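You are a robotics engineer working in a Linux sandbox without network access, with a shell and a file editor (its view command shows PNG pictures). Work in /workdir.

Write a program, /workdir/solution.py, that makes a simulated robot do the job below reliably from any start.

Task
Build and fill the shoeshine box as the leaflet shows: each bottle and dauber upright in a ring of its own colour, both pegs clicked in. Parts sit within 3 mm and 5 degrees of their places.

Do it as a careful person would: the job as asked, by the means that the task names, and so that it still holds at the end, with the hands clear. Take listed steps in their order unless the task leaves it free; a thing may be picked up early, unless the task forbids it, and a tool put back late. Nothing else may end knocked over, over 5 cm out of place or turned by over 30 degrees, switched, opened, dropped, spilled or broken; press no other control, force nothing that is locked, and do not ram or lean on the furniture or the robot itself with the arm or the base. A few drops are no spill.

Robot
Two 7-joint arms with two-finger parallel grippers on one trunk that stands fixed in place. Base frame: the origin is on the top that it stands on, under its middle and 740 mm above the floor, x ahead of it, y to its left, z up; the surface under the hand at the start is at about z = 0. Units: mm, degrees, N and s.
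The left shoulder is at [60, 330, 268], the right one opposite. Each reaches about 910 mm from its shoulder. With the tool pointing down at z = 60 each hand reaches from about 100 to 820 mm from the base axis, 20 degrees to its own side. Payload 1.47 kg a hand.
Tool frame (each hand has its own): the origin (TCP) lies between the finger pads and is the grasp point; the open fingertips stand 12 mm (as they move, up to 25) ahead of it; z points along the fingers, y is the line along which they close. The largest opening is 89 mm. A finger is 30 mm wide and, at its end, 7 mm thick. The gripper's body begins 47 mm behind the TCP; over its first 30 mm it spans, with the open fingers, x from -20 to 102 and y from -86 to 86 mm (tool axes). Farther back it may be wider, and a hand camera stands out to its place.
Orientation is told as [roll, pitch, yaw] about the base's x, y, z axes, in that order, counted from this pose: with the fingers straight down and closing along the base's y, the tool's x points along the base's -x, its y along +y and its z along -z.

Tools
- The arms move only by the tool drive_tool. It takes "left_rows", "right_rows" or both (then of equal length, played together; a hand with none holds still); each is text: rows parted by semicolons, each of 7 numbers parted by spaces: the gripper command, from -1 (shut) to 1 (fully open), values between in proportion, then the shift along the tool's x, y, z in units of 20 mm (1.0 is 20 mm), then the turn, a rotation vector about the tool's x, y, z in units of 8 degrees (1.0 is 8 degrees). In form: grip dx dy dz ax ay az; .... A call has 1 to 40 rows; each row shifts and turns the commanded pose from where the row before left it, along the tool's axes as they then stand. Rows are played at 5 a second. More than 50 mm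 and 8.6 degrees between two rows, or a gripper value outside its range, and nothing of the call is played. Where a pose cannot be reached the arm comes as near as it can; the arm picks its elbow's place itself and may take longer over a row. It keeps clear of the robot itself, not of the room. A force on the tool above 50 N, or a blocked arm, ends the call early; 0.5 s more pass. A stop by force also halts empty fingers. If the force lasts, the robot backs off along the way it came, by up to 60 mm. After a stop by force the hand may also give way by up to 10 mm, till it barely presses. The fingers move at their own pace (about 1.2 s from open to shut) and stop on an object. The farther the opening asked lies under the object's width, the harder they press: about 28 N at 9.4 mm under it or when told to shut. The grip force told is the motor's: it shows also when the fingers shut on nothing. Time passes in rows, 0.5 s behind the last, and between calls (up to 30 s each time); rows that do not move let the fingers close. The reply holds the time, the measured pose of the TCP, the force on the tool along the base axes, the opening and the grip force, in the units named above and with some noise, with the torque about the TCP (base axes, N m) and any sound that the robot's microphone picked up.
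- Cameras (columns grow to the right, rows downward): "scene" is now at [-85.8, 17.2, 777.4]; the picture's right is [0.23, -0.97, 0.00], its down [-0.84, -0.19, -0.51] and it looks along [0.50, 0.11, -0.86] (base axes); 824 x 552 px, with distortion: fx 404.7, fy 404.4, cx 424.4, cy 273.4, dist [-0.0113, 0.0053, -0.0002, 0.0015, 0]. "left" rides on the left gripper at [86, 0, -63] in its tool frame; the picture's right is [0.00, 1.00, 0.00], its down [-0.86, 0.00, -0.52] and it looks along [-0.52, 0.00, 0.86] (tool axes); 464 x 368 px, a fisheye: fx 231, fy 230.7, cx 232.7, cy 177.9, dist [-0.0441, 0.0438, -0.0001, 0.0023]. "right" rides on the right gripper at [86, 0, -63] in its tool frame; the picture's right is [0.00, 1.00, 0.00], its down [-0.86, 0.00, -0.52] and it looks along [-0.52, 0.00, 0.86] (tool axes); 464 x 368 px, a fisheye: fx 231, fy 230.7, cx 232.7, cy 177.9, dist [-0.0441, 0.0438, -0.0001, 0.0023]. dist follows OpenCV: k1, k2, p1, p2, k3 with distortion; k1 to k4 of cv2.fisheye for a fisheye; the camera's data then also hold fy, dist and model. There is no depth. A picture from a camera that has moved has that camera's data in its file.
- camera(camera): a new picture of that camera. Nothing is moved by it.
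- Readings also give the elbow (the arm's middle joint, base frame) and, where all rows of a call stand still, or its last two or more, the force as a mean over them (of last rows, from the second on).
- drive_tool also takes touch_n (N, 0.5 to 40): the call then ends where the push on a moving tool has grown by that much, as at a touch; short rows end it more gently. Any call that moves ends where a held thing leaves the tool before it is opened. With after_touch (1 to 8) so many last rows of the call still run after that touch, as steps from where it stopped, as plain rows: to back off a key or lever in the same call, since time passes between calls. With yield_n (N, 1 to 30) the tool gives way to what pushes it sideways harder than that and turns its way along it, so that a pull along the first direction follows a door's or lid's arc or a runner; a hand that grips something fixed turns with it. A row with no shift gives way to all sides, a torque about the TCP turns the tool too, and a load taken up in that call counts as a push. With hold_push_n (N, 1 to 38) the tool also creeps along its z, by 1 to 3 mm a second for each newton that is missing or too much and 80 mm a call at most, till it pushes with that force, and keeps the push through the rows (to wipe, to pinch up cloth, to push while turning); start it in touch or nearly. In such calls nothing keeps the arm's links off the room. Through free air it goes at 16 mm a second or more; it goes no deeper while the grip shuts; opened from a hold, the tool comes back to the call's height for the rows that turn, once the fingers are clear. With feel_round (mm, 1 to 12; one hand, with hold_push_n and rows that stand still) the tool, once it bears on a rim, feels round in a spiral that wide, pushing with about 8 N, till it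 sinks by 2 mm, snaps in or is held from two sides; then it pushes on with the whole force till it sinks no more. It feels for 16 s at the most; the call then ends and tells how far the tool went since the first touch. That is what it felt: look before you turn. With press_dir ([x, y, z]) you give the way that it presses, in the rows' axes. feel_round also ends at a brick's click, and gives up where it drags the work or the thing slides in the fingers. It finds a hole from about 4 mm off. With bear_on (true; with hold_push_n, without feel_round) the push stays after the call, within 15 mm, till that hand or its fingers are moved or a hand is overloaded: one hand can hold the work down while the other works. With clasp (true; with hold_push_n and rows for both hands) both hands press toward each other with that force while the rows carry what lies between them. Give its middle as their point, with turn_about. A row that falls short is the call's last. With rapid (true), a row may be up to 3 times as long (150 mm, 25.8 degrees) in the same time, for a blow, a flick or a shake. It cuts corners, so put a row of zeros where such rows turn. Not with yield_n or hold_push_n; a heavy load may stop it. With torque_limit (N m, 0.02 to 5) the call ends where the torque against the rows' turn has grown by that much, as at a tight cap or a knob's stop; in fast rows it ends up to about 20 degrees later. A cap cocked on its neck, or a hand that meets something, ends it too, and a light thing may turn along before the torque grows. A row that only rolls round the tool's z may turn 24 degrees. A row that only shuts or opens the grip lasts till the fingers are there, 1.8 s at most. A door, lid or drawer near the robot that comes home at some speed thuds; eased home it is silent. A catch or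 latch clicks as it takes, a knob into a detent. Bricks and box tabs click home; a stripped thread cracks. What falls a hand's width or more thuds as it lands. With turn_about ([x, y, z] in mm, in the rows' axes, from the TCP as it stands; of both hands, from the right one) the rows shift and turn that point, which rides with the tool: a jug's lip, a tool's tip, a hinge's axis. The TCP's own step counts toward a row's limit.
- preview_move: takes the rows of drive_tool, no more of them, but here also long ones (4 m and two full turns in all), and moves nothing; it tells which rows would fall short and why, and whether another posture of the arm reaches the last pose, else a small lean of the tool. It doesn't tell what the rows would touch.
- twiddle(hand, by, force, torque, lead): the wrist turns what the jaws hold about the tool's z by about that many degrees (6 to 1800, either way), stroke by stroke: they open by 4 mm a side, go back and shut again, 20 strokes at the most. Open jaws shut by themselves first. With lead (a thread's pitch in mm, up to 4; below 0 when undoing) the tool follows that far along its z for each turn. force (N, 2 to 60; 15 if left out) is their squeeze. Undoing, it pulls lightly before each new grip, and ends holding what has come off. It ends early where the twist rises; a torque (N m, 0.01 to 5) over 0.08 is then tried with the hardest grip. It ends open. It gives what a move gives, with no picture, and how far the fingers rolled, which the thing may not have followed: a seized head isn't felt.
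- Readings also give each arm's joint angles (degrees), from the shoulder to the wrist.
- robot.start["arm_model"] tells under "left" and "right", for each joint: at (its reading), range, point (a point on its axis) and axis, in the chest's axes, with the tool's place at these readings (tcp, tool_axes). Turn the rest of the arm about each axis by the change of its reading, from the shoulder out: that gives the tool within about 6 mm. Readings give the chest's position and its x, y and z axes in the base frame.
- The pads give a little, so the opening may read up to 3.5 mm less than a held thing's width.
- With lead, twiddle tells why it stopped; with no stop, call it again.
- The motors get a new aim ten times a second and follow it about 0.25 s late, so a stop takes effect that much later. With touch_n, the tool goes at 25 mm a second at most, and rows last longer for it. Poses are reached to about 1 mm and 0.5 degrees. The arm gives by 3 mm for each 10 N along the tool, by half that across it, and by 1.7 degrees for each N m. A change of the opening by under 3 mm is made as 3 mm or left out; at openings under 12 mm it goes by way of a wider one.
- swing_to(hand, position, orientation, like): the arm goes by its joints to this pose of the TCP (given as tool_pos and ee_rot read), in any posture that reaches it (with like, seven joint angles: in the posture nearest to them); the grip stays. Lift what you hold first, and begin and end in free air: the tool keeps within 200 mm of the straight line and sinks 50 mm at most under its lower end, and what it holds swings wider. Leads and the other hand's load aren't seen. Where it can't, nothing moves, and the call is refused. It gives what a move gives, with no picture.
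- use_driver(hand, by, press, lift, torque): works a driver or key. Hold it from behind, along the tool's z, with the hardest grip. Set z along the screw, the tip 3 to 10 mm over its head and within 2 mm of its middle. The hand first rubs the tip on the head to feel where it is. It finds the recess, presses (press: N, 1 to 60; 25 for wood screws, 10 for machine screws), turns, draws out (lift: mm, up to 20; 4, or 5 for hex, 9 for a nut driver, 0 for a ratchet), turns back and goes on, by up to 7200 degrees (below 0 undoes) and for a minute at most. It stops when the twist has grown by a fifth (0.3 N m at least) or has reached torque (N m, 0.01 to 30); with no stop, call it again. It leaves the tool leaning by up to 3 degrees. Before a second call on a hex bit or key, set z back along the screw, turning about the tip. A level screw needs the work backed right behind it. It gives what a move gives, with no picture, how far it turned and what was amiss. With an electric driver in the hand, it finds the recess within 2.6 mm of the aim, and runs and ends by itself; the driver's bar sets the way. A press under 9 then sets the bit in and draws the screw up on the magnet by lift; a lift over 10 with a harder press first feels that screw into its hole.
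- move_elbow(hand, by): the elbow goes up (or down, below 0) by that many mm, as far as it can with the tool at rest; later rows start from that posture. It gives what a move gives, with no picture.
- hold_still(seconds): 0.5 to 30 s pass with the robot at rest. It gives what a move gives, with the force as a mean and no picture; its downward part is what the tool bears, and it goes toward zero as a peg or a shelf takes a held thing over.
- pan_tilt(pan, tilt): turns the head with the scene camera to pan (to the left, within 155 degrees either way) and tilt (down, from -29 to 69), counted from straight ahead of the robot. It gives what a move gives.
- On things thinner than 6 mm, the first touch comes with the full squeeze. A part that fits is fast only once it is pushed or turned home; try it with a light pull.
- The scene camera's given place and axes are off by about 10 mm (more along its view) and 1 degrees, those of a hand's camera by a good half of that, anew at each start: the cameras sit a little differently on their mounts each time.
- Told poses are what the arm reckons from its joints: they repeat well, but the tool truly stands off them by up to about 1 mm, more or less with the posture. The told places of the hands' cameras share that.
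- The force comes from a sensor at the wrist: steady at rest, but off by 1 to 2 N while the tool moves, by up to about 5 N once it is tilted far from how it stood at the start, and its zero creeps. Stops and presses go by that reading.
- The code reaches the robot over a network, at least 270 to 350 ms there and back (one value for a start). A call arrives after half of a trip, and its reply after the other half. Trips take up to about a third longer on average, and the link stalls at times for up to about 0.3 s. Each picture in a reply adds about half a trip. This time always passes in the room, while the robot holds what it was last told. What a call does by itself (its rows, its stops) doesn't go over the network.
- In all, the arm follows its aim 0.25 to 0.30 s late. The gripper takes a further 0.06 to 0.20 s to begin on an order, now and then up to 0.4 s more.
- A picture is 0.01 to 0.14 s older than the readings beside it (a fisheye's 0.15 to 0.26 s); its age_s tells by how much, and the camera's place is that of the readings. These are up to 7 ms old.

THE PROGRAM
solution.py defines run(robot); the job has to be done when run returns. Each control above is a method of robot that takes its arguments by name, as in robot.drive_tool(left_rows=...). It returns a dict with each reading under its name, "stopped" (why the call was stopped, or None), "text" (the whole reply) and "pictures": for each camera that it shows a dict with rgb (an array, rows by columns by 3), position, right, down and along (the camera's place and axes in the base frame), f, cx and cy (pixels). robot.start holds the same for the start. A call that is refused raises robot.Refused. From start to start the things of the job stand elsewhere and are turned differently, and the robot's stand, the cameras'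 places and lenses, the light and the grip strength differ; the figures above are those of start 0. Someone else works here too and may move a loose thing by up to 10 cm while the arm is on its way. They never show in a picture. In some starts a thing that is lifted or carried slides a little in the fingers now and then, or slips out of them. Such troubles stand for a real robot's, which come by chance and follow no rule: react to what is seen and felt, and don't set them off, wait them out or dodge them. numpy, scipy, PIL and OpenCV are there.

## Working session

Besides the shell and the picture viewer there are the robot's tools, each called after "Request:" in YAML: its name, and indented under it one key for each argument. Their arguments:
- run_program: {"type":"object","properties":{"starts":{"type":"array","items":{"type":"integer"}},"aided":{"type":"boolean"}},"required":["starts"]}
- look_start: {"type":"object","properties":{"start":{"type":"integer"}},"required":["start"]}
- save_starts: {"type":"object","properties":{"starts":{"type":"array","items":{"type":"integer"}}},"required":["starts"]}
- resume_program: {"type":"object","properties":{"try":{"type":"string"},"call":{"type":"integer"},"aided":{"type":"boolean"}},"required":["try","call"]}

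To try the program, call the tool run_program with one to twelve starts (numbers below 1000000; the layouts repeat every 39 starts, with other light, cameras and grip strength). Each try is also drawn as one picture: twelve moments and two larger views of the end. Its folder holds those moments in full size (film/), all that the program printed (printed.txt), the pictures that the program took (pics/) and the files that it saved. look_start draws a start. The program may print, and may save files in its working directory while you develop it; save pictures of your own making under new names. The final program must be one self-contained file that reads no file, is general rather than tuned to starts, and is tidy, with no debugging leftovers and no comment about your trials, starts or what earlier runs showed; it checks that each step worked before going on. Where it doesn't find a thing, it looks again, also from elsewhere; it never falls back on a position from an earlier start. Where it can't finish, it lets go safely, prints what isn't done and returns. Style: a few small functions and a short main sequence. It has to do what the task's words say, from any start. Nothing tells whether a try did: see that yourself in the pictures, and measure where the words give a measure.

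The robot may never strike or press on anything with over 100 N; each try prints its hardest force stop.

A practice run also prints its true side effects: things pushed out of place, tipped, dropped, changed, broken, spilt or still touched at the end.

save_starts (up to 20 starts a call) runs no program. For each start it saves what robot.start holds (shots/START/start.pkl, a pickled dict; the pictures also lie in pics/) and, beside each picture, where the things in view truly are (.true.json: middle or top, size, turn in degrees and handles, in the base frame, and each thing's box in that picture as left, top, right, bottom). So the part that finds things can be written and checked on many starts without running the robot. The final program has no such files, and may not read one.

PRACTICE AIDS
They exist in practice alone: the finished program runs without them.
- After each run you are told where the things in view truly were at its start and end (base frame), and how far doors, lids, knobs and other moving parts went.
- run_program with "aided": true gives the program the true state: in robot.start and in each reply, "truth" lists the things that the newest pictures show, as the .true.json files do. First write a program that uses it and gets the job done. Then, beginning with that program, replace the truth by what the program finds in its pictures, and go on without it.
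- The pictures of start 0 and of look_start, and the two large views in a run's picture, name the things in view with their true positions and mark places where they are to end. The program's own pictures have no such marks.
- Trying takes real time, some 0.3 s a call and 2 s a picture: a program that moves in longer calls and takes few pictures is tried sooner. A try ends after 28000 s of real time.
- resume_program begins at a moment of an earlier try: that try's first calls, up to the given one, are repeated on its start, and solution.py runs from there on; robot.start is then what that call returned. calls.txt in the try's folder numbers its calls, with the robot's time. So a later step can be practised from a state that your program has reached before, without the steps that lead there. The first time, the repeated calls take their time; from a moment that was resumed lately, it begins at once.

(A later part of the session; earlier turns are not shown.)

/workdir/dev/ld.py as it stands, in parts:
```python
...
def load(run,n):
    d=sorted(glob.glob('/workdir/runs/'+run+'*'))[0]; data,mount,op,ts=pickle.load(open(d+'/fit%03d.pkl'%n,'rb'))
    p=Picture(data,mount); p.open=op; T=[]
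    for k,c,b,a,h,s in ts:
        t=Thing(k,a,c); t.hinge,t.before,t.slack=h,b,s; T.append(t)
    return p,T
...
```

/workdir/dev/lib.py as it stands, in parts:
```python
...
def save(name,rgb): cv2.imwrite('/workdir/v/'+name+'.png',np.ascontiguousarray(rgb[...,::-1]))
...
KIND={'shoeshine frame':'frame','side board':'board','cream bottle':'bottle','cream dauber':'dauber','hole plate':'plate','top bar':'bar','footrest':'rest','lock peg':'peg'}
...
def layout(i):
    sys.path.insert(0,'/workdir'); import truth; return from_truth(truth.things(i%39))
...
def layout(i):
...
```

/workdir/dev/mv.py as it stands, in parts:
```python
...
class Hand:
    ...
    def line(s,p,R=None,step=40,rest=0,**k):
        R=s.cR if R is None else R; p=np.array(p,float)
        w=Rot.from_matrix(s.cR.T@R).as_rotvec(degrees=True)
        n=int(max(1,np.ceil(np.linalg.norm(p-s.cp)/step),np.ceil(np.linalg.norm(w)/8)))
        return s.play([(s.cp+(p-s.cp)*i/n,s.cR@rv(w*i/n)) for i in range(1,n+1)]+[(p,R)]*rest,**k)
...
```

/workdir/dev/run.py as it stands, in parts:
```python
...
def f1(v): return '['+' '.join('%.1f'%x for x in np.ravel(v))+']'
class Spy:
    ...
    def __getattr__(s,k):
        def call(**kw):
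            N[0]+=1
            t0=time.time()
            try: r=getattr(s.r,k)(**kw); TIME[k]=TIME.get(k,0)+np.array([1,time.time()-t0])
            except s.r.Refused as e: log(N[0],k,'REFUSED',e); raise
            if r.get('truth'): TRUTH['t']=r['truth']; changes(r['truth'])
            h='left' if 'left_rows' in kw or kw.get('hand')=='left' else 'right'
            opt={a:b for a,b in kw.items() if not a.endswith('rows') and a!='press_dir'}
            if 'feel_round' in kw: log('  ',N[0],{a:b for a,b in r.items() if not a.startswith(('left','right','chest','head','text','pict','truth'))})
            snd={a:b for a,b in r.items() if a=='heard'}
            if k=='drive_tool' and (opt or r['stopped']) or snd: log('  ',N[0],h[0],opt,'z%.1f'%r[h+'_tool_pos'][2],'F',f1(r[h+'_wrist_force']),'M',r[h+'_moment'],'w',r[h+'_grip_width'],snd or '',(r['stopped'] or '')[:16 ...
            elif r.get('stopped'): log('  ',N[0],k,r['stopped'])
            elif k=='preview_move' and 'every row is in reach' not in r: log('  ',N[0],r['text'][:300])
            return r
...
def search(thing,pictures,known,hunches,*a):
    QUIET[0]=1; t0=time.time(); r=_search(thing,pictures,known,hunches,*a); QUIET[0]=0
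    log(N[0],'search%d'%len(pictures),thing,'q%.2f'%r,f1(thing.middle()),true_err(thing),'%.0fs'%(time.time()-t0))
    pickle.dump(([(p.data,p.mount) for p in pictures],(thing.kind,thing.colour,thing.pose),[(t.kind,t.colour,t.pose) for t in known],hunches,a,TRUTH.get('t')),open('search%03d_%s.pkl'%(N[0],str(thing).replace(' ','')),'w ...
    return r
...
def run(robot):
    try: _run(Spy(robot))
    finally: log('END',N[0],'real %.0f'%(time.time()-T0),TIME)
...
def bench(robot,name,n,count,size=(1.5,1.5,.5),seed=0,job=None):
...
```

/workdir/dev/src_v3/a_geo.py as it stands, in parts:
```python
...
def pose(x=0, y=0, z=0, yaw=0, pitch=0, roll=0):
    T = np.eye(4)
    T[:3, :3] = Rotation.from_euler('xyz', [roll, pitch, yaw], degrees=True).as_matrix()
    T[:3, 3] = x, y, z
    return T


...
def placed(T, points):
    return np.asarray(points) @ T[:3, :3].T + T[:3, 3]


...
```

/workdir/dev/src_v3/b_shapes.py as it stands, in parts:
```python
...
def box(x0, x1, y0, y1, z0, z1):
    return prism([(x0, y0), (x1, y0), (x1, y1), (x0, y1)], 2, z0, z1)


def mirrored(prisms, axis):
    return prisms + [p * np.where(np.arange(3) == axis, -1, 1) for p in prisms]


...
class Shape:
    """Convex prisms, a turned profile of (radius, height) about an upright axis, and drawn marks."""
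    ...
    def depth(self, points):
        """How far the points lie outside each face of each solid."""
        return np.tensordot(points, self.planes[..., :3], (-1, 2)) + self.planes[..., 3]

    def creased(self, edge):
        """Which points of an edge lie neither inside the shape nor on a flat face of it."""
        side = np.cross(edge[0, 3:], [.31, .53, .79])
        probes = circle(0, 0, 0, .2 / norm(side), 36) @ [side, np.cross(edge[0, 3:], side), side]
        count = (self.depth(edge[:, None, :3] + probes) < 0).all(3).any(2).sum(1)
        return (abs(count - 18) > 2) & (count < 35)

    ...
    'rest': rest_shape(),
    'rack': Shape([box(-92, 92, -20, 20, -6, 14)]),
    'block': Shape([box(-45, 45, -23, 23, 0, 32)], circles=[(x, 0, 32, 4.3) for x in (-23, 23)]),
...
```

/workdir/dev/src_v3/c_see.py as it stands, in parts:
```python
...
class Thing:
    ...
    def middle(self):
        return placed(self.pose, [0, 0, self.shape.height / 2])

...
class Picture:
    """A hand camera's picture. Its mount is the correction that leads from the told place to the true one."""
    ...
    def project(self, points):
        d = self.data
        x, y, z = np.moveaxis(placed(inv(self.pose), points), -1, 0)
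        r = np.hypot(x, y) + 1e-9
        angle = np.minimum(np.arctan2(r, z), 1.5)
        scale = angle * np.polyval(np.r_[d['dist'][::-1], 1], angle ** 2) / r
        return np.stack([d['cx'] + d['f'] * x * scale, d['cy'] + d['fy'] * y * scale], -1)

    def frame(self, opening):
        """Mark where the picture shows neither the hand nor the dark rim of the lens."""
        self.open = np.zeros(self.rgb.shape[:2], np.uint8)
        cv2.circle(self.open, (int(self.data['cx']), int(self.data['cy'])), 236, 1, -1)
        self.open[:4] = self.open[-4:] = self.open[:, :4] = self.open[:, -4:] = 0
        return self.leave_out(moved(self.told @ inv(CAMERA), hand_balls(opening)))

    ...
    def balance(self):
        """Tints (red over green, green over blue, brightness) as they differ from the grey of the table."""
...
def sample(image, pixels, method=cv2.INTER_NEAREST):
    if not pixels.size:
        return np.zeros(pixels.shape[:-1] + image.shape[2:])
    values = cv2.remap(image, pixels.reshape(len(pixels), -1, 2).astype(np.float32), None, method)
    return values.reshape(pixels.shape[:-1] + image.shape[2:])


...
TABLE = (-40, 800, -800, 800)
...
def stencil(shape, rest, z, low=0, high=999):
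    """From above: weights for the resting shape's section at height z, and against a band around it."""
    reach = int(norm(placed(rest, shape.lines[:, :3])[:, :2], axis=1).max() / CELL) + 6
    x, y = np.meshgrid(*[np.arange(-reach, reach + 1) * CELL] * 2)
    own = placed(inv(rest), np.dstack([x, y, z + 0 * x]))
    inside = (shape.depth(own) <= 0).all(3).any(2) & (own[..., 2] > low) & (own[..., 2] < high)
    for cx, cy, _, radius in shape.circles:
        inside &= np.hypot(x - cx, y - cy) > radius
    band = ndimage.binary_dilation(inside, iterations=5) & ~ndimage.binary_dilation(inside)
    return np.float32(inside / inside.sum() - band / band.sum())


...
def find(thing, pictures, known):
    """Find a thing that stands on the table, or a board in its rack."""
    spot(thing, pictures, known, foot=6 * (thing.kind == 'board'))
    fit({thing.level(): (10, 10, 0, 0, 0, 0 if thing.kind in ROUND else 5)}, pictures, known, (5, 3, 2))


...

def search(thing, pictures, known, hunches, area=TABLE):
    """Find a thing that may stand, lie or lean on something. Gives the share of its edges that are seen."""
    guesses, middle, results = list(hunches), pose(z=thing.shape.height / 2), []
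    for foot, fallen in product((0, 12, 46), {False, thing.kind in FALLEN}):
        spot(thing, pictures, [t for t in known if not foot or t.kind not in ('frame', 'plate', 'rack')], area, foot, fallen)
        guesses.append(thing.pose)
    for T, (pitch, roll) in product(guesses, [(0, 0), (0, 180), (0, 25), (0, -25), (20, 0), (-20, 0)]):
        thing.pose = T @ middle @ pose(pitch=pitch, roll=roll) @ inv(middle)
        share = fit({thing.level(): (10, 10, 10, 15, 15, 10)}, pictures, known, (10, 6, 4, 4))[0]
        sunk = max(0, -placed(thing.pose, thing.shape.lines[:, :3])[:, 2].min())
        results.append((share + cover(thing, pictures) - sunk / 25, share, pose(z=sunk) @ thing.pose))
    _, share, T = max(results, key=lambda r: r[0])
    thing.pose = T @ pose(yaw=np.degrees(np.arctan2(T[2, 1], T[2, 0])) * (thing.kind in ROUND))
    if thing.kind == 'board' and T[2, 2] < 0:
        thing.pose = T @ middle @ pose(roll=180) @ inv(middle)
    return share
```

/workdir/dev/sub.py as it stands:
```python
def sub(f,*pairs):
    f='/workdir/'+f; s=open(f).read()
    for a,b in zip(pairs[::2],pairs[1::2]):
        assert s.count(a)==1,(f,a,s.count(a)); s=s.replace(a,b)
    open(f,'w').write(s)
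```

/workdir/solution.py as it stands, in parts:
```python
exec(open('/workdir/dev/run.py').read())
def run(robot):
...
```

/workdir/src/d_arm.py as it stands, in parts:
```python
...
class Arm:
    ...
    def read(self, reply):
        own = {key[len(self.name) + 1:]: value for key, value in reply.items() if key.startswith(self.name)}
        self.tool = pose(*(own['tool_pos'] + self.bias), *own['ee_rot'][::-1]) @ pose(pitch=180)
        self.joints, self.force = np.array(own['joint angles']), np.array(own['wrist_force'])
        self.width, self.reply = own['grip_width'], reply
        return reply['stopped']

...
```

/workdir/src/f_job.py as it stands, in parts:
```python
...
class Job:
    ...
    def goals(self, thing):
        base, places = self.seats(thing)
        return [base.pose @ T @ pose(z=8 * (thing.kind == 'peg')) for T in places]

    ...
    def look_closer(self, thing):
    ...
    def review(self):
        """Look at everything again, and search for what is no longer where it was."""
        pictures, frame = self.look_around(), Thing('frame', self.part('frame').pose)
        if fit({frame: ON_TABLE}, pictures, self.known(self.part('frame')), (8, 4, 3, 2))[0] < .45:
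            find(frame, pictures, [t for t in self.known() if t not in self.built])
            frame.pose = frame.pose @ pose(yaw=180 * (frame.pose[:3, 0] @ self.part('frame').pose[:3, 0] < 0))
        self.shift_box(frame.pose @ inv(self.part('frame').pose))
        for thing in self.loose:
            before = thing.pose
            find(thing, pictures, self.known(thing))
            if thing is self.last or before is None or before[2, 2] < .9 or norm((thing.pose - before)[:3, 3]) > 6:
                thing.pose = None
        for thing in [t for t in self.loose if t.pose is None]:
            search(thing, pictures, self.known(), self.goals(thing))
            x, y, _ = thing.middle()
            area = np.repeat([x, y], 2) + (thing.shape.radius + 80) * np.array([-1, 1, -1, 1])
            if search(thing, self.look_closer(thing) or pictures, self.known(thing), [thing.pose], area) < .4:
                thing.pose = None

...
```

```bash
cd /workdir; cat dev/f5.py; ls runs/*/search*.pkl | tr '\n' ' '; cat > dev/f7.py <<'EOF'
exec(open('/workdir/dev/lib.py').read())
def loads(f):
    pics,(k,c,T),known,hunches,a,truth=pickle.load(open(f,'rb'))
    return Thing(k,T,c),[Picture(d,m).frame(89).balance() for d,m in pics],[Thing(k,T,c) for k,c,T in known],hunches,a,truth
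if __name__=='__main__':
  for f in sorted(glob.glob('/workdir/runs/'+sys.argv[1])):
    thing,P,known,hunches,a,truth=loads(f); R=[]; cv=cover; ft=fit; sp=spot
    def fit(*a,**k): r=ft(*a,**k); R.append([r[0]]); return r
    def cover(t,*p): r=cv(t,*p); R[-1]+=[r,*t.middle(),t.pose[2,2]]; return r
    def spot(t,*a): r=sp(t,*a); print('  spot',a[3:],'%.2f'%r,t.middle()); return r
    search(thing,P,known,hunches,*a); cover=cv; fit=ft; spot=sp; R=np.array(R); print(f,thing.middle()); print(R[np.argsort(-R[:,0]-R[:,1])][:7])
EOF
python3 dev/f7.py '032*/search1[36]*'
```

```text
exec(open('/workdir/dev/lib.py').read())
def load_search(f):
    P,(k,c,T),known,hunches,a,truth=pickle.load(open(glob.glob('/workdir/runs/'+f)[0],'rb'))
    return [Picture(d,m).frame(89).balance() for d,m in P],Thing(k,T,c),[Thing(k,T,c) for k,c,T in known],hunches,a,truth
def crop(p,t,K,n=50,s=4):
    im=overlay(p,[t],K,s)[::-1,::-1]; u=(p.project(t.middle())+.5)*s
    return cv2.getRectSubPix(np.ascontiguousarray(im),(2*n*s,2*n*s),tuple(u))
if __name__=='__main__':
    ims=[]
    for f in sys.argv[1:]:
        P,t,K,h,a,tr=load_search(f); print(len(P),[(p.pose[:3,3]-t.middle()).round() for p in P])
        ims+=[crop(p,t,K) for p in P[:3]]
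    save('a',grid(ims,3))
runs/027_start12/search087_board.pkl runs/027_start12/search110_blackdauber.pkl runs/027_start12/search110_board.pkl runs/027_start12/search139_blackdauber.pkl runs/027_start3/search087_board.pkl runs/027_start3/search1012_peg.pkl runs/027_start3/search1032_peg.pkl runs/027_start3/search1066_peg.pkl runs/027_start3/search1086_peg.pkl runs/027_start3/search110_board.pkl runs/027_start3/search1120_peg.pkl runs/027_start3/search1140_peg.pkl runs/027_start3/search1174_peg.pkl runs/027_start3/search1194_peg.pkl runs/027_start3/search1228_peg.pkl runs/027_start3/search1248_peg.pkl runs/027_start3/search1282_peg.pkl runs/027_start3/search1300_peg.pkl runs/027_start3/search1333_peg.pkl runs/027_start3/search1353_peg.pkl runs/027_start3/search136_bluebottle.pkl runs/027_start3/search136_board.pkl runs/027_start3/search1387_peg.pkl runs/027_start3/search1405_peg.pkl runs/027_start3/search1438_peg.pkl runs/027_start3/search1458_peg.pkl runs/027_start3/search1492_peg.pkl runs/027_start3/search1512_peg.pkl runs/027_start3/search1546_peg.pkl runs/027_start3/search1566_peg.pkl runs/027_start3/search1600_peg.pkl runs/027_start3/search1620_peg.pkl runs/027_start3/search165_bluebottle.pkl runs/027_start3/search324_bluebottle.pkl runs/027_start3/search346_bluebottle.pkl runs/027_start3/search485_reddauber.pkl runs/027_start3/search503_reddauber.pkl runs/027_start3/search710_peg.pkl runs/027_start3/search730_peg.pkl runs/027_start3/search796_peg.pkl runs/027_start3/search816_peg.pkl runs/027_start3/search850_peg.pkl runs/027_start3/search870_peg.pkl runs/027_start3/search904_peg.pkl runs/027_start3/search924_peg.pkl runs/027_start3/search958_peg.pkl runs/027_start3/search978_peg.pkl runs/029_start12/search178_redbottle.pkl runs/029_start12/search198_redbottle.pkl runs/029_start12/search241_blackbottle.pkl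 runs/029_start12/search259_blackbottle.pkl runs/029_start12/search259_redbottle.pkl runs/029_start12/search279_redbottle.pkl runs/032_start16/search136_board.pkl runs/032_start16/search164_board.pkl runs/032_start16/search191_board.pkl runs/032_start16/search225_board.pkl runs/032_start16/search248_board.pkl   spot (0, False) 0.00 [146.66  72.99  25.  ]
  spot (0, True) 0.00 [119.16  60.49   4.  ]
  spot (12, False) 0.13 [176.66 130.49  37.  ]
  spot (12, True) 0.20 [281.66  82.99  16.  ]
  spot (46, False) 0.11 [246.66 -54.51  71.  ]
  spot (46, True) 0.15 [291.66 107.99  50.  ]
/workdir/runs/032_start16/search136_board.pkl [285.87  78.79   7.87]
[[  0.9    0.2  285.87  78.79   7.01   0.12]
 [  0.89   0.2  285.87  78.99   7.09   0.12]
 [  0.89   0.2  285.87  78.99   7.08  -0.12]
 [  0.89   0.2  285.69  78.07   7.08   0.12]
 [  0.89   0.2  285.83  78.97   7.14   0.11]
 [  0.89   0.2  285.82  78.98   7.16  -0.11]
 [  0.86   0.15 157.44  75.68  18.05   0.98]]
  spot (0, False) 0.38 [460. 795.  25.]
  spot (0, True) 0.27 [ 270.  -707.5    4. ]
  spot (12, False) 0.37 [455.  792.5  37. ]
  spot (12, True) 0.35 [ 272.5 -697.5   16. ]
  spot (46, False) 0.29 [485.  792.5  71. ]
  spot (46, True) 0.25 [ 270.  -282.5   50. ]
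/workdir/runs/032_start16/search164_board.pkl [286.49  79.36   9.35]
[[   0.91    0.21  286.49   79.36    5.85    0.2 ]
 [   0.46    0.25  268.61 -322.07   10.23   -0.15]
 [   0.43    0.25  276.36 -713.76    6.59   -0.07]
 [   0.42    0.25  276.34 -713.75    6.55    0.07]
 [   0.46    0.21  269.91 -262.19   29.96    0.47]
 [   0.47    0.16  273.61 -718.19    4.38   -0.22]
 [   0.47    0.15  271.49 -715.46    2.67   -0.07]]
```

```bash
cd /workdir; cat > /tmp/e.py <<'EOF'
exec(open('/workdir/dev/lib.py').read())
A=np.array([np.r_[placed(t.pose,t.shape.lines[:,:3]).min(0)[:2],placed(t.pose,t.shape.lines[:,:3]).max(0)[:2]] for i in range(39) for t in layout(i)])
print(A.min(0),A.max(0))
exec(open('/workdir/dev/f7.py').read().split("if __name__")[0].split('\n',1)[1])
t,P,K,h,a,tr=loads('/workdir/runs/032_start16/search164_board.pkl')
x,y=np.meshgrid(np.arange(-200,1000,2.5),np.arange(-1000,1000,2.5),indexing='ij'); tot=0;w=0
for p in P:
    u=p.project(np.dstack([x,y,0*x])); m=sample(p.open,u)*np.float32(1/norm(np.dstack([x,y,0*x])-p.pose[:3,3],axis=2)**6); tot=tot+sample(p.rgb,u,1)*m[...,None]; w=w+m
im=np.ascontiguousarray((tot/(w[...,None]+1e-30)).astype(np.uint8)[::-1,::-1])
for yy in(-800,-700,700,800): cv2.line(im,(int((1000-yy)/2.5),0),(int((1000-yy)/2.5),480),(255,0,255),1)
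for xx in(-40,700,800): cv2.line(im,(0,int((1000-xx)/2.5)),(800,int((1000-xx)/2.5)),(255,0,255),1)
save('a',im)
EOF
python3 /tmp/e.py
```

```text
[   1.2  -828.02   36.73 -677.11] [683.2  689.26 708.24 712.79]
```

View /workdir/v/a.png

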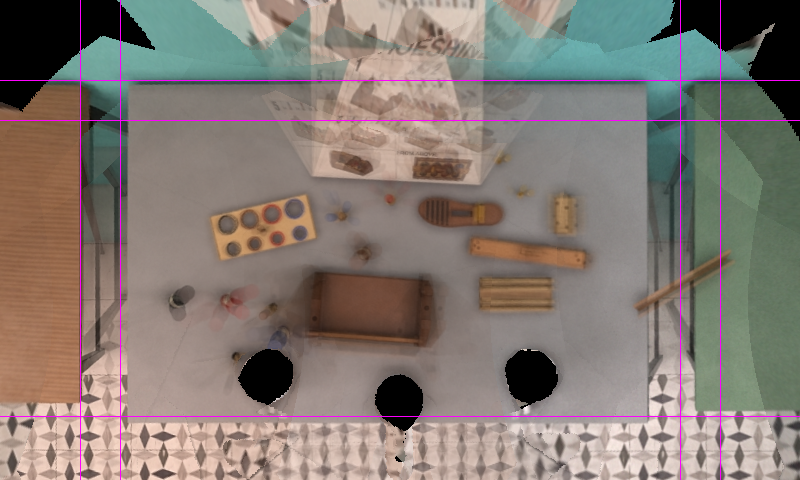

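```bash
cd /workdir; cat > dev/f7.py <<'EOF'
exec(open('/workdir/dev/lib.py').read())
from multiprocessing import Pool
def loads(f):
    pics,(k,c,T),known,hunches,a,truth=pickle.load(open(f,'rb'))
    return Thing(k,T,c),[Picture(d,m).frame(89).balance() for d,m in pics],[Thing(k,T,c) for k,c,T in known],hunches,a,truth
def pen(t,known):
    X=placed(t.pose,t.shape.lines[:,:3]); return max([0]+[-o.shape.depth(placed(inv(o.pose),X)).max(2).min() for o in known])
def one(f):
    global fit,cover
    thing,P,known,hunches,a,truth=loads(f); R=[]; cv=cover; ft=fit
    def fit(*a,**k): r=ft(*a,**k); R.append([r[0]]); return r
    def cover(t,*p): r=cv(t,*p); R[-1]+=[r,pen(t,known),-placed(t.pose,t.shape.lines[:,:3])[:,2].min(),*t.middle()]; return r
    search(thing,P,known,hunches,*a); cover=cv; fit=ft; R=np.array(R); R=R[np.argsort(-R[:,0]-R[:,1]+np.maximum(R[:,3],0)/25)]
    other=[r for r in R if norm(r[4:]-R[0,4:])>25][:1]
    tr=[o['centre'] for o in truth or [] if KIND.get(o['name'])==thing.kind]
    return '%s n%d %s d%.0f | %s'%(f[14:].replace('search','').replace('_start','s')[:-4],len(P),R[0].round(2),min([norm(R[0,4:]-c) for c in tr]+[999]),other and other[0].round(1))
if __name__=='__main__':
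    fs=[f for a in sys.argv[1:] for f in sorted(glob.glob('/workdir/runs/'+a))]
    for r in Pool(2).imap(one,fs): print(' '.join(r.split()))
EOF
timeout 560 python3 dev/f7.py '027_start12/search*' '027_start3/search[0134]??_*' '027_start3/search[57]??_*' '027_start3/search816*' '029*/search1*' '032*/search19*' '032*/search2*' 2>&1 | tail -40
```

```text
027s12/087_board n12 [ 0.85 0.77 0. 2.19 164.9 -57.94 3.57] d2 | [ 0.4 0.2 0. 2. 444.4 762.7 23.1]
027s12/110_blackdauber n12 [ 0.68 0.23 0. 0.71 100.05 36.33 11.07] d2 | [ 0.4 0.1 0. -1.2 96.3 37.7 45.2]
027s12/110_board n3 [ 0.9 0.86 0. 0.06 166.55 -59.51 4.53] d1 | [ 0.4 0.3 0. -7.6 187.1 -56. 33. ]
027s12/139_blackdauber n3 [ 0.65 0.2 0. 0.08 98.55 36.36 11.69] d2 | [ 0.2 0.2 0. -26.6 89.1 36.1 52.5]
027s3/087_board n12 [ 0.85 0.75 0. 3.76 147.38 120.57 1.33] d3 | [ 0.7 0.3 4.8 -4.7 239. -438.7 29.8]
027s3/110_board n12 [ 0.74 0.29 4.75 -4.73 238.95 -438.69 29.74] d2 | [ 0.6 0.3 0. -26.6 263.7 -437.8 38.4]
027s3/136_bluebottle n12 [ 0.76 0.36 0. 0.18 92.09 121.07 42.73] d2 | [ 0.5 0.3 0. -26.3 92.3 120.6 69.3]
027s3/136_board n3 [ 0.85 0.36 7.03 -6.97 238.73 -436.27 32. ] d4 | [ 0.3 0.2 0. -32.7 264. -434.6 58.9]
027s3/165_bluebottle n3 [ 0.58 0.61 0. 0.06 92.55 120.86 42.59] d1 | [ 0.2 0.3 0. -4.1 60.7 118.6 34.8]
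027s3/324_bluebottle n12 [ 0.84 0.54 0. 0.52 173.2 130.17 17.45] d1 | [ 0.3 0.3 0. -1.7 199.8 121.8 47.6]
027s3/346_bluebottle n3 [ 0.72 0.66 0. 0.09 173.12 130.31 17.78] d1 | [ 0.2 0.2 0. -1.1 215.7 134.9 47.2]
027s3/485_reddauber n12 [ 0.78 0.33 0. 0.31 273.72 57.44 11.47] d1 | [ 0.5 0.2 3.8 -27.2 286.8 -171.7 48.3]
027s3/503_reddauber n3 [ 0.63 0.15 0. -0.51 273.88 57.14 12.26] d1 | [ 0.2 0.1 0. -24.4 298.4 65. 39.5]
027s3/710_peg n12 [ 0.81 0.2 2.51 0.01 179.87 -239.24 14.31] d2 | [ 0.8 0. 7.5 -109.1 410.5 -120.3 130.7]
027s3/730_peg n3 [ 0.79 0.35 2.65 -1.97 178.66 -239.34 14.97] d3 | [ 0.4 0. 2.7 -37.6 191.1 -221. 46.8]
027s3/796_peg n12 [ 0.95 0.02 7.96 -109.23 415.12 -117.88 129.88] d267 | [ 0.8 0.2 1.1 0.7 179.8 -240.1 14.4]
027s3/816_peg n3 [ 0.79 0.32 2.76 -1.62 178.49 -239.41 14.14] d3 | [ 0.3 0.1 0. -17.2 183.3 -246.6 37.9]
029s12/178_redbottle n12 [ 0.82 0.35 0. -0.52 189.46 415. 18.44] d1 | [ 0.5 0.1 6.3 -5.1 191.3 391.5 31.6]
029s12/198_redbottle n3 [ 0.71 0.76 0. 0.3 189.4 414.72 17.76] d1 | [ 0.2 0.4 0. -27.4 180.9 409.9 60.3]
032s16/191_board n4 [ 0.56 0.38 7.86 -11.97 276.98 -292.7 16.39] d390 | [ 0.3 0.2 0. -34.4 260.6 -295. 50.6]
032s16/225_board n12 [ 0.54 0.17 0. -9.4 272.73 -714.63 32.32] d19 | [ 0.4 0.3 3.6 -15.2 270.8 -267.1 34.7]
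032s16/248_board n3 [ 0.85 0.66 0. -0.08 287.03 -706.47 25.41] d2 | [ 0.4 0.3 0. 2.2 299.6 -735.3 60.8]
```

```bash
cd /workdir; cat > /tmp/e.py <<'EOF'
exec(open('/workdir/dev/sub.py').read())
sub('src/b_shapes.py','''    def creased(self, edge):''','''    def contains(self, points, margin=0):
        inside = (self.depth(points) <= -margin).all(-1).any(-1)
        for x, y, _, radius in self.circles:
            inside &= np.hypot(points[..., 0] - x, points[..., 1] - y) > radius + margin
        return inside

    def creased(self, edge):''',
"'rack': Shape([box(-92, 92, -20, 20, -6, 14)]),","'rack': Shape([box(-92, 92, -20, 20, -6, 0)] + mirrored([box(-92, 92, 4.5, 20, 0, 14)], 1)),")
sub('src/c_see.py','''    inside = (shape.depth(own) <= 0).all(3).any(2) & (own[..., 2] > low) & (own[..., 2] < high)
    for cx, cy, _, radius in shape.circles:
        inside &= np.hypot(x - cx, y - cy) > radius
''','''    inside = shape.contains(own) & (own[..., 2] > low) & (own[..., 2] < high)
''',
'''        sunk = max(0, -placed(thing.pose, thing.shape.lines[:, :3])[:, 2].min())
        results.append((share + cover(thing, pictures) - sunk / 25, share, pose(z=sunk) @ thing.pose))
''','''        points = placed(thing.pose, thing.shape.lines[:, :3])
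        share -= 3 * sum(t.shape.contains(placed(inv(t.pose), points), 2.5).mean() for t in known)
        sunk = max(0, -points[:, 2].min())
        results.append((share + 2 * cover(thing, pictures) - sunk / 25, share, pose(z=sunk) @ thing.pose))
''',
'''def search(thing, pictures, known, hunches, area=TABLE):''','''def around(points, margin):
    return np.c_[np.min(points, 0) - margin, np.max(points, 0) + margin][:2].ravel()


def search(thing, pictures, known, hunches, area):''')
sub('src/f_job.py','''        for thing in self.loose:
            before = thing.pose
            find(thing, pictures, self.known(thing))
            if thing is self.last or before is None or before[2, 2] < .9 or norm((thing.pose - before)[:3, 3]) > 6:
                thing.pose = None
        for thing in [t for t in self.loose if t.pose is None]:
            search(thing, pictures, self.known(), self.goals(thing))
            x, y, _ = thing.middle()
            area = np.repeat([x, y], 2) + (thing.shape.radius + 80) * np.array([-1, 1, -1, 1])
''','''        areas = {t: TABLE if t.pose is None else around([t.middle(), frame.middle()], 330) for t in self.loose}
        for thing in self.loose:
            before = thing.pose
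            find(thing, pictures, self.known(thing))
            if thing is self.last or before is None or before[2, 2] < .9 or norm((thing.pose - before)[:3, 3]) > 6:
                thing.pose = None
        for thing in [t for t in self.loose if t.pose is None]:
            search(thing, pictures, self.known(), self.goals(thing), areas[thing])
            area = around([thing.middle()], thing.shape.radius + 80)
''')
sub('dev/run.py',"'z%.1f'%r[h+'_tool_pos'][2],'F'","f1(r[h+'_tool_pos']),'F'")
EOF
python3 /tmp/e.py; sed -i 's/search(thing,P,known,hunches,\*a)/search(thing,P,known,hunches,*(a or [TABLE]))/; s/R=R\[np.argsort(-R\[:,0\]-R\[:,1\]+np.maximum(R\[:,3\],0)\/25)\]/R=R[np.argsort(norm(R[:,4:]-thing.middle(),axis=1))]/' dev/f7.py;  timeout 560 python3 dev/f7.py '027_start3/search1[13]?_*' '027_start3/search[7]??_*' '032*/search*' 2>&1 | cut -d'|' -f1; echo "exec(open('/workdir/dev/run.py').read())" > solution.py; grep -n "TABLE =" src/*.py
```

```text
027s3/110_board n12 [ 0.74 0.29 1.26 -4.74 238.95 -438.69 29.76] d2 
027s3/136_bluebottle n12 [ 0.76 0.36 0. 0.18 92.07 121.07 42.74] d2 
027s3/136_board n3 [ 0.85 0.37 0.49 -6.75 238.49 -439.82 31.91] d2 
027s3/710_peg n12 [ 0.78 0.2 1.98 0.06 180.06 -239.71 13.76] d2 
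027s3/730_peg n3 [ 0.78 0.36 2.55 -2.02 178.74 -239.39 15.11] d3 
027s3/796_peg n12 [ 0.79 0.21 1.15 0.66 179.82 -240.14 14.36] d2 
032s16/136_board n12 [ 0.31 0.2 7.04 -0.51 285.65 87.73 12.16] d127 
032s16/164_board n12 [ 0.49 0.24 1.01 -8.57 269.85 -317.66 13.31] d388 
032s16/191_board n4 [ 0.55 0.25 4.12 -11.71 269.49 -327.29 16.36] d378 
032s16/225_board n12 [ 0.42 0.28 0. 0.72 276.86 -712.06 10.76] d19 
032s16/248_board n3 [ 0.85 0.66 0. -0.08 287.03 -706.47 25.41] d2 
src/c_see.py:202:TABLE = (-40, 800, -800, 800)
```

```bash
cd /workdir; cat > /tmp/e.py <<'EOF'
exec(open('/workdir/dev/sub.py').read())
sub('src/f_job.py','''            search(thing, pictures, self.known(), self.goals(thing), areas[thing])
            area = around([thing.middle()], thing.shape.radius + 80)
            if search(thing, self.look_closer(thing) or pictures, self.known(thing), [thing.pose], area) < .4:
                thing.pose = None
''','''            self.locate(thing, pictures, areas[thing])

    def locate(self, thing, pictures, area):
        """Search the area for a thing, and go on to the next likely place till it is seen from close by."""
        decoys, enough = [], .45 if thing.kind in ROUND else .6
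        for _ in range(3):
            search(thing, pictures, self.known(thing) + decoys, self.goals(thing), area)
            near = around([thing.middle()], thing.shape.radius + 80)
            if search(thing, self.look_closer(thing) or pictures, self.known(thing), [thing.pose], near) > enough:
                return
            decoys.append(Thing(thing.kind, thing.pose))
        thing.pose = None
''')
EOF
python3 /tmp/e.py; cp -r src dev/src_v4
```

```text
(no output)
```

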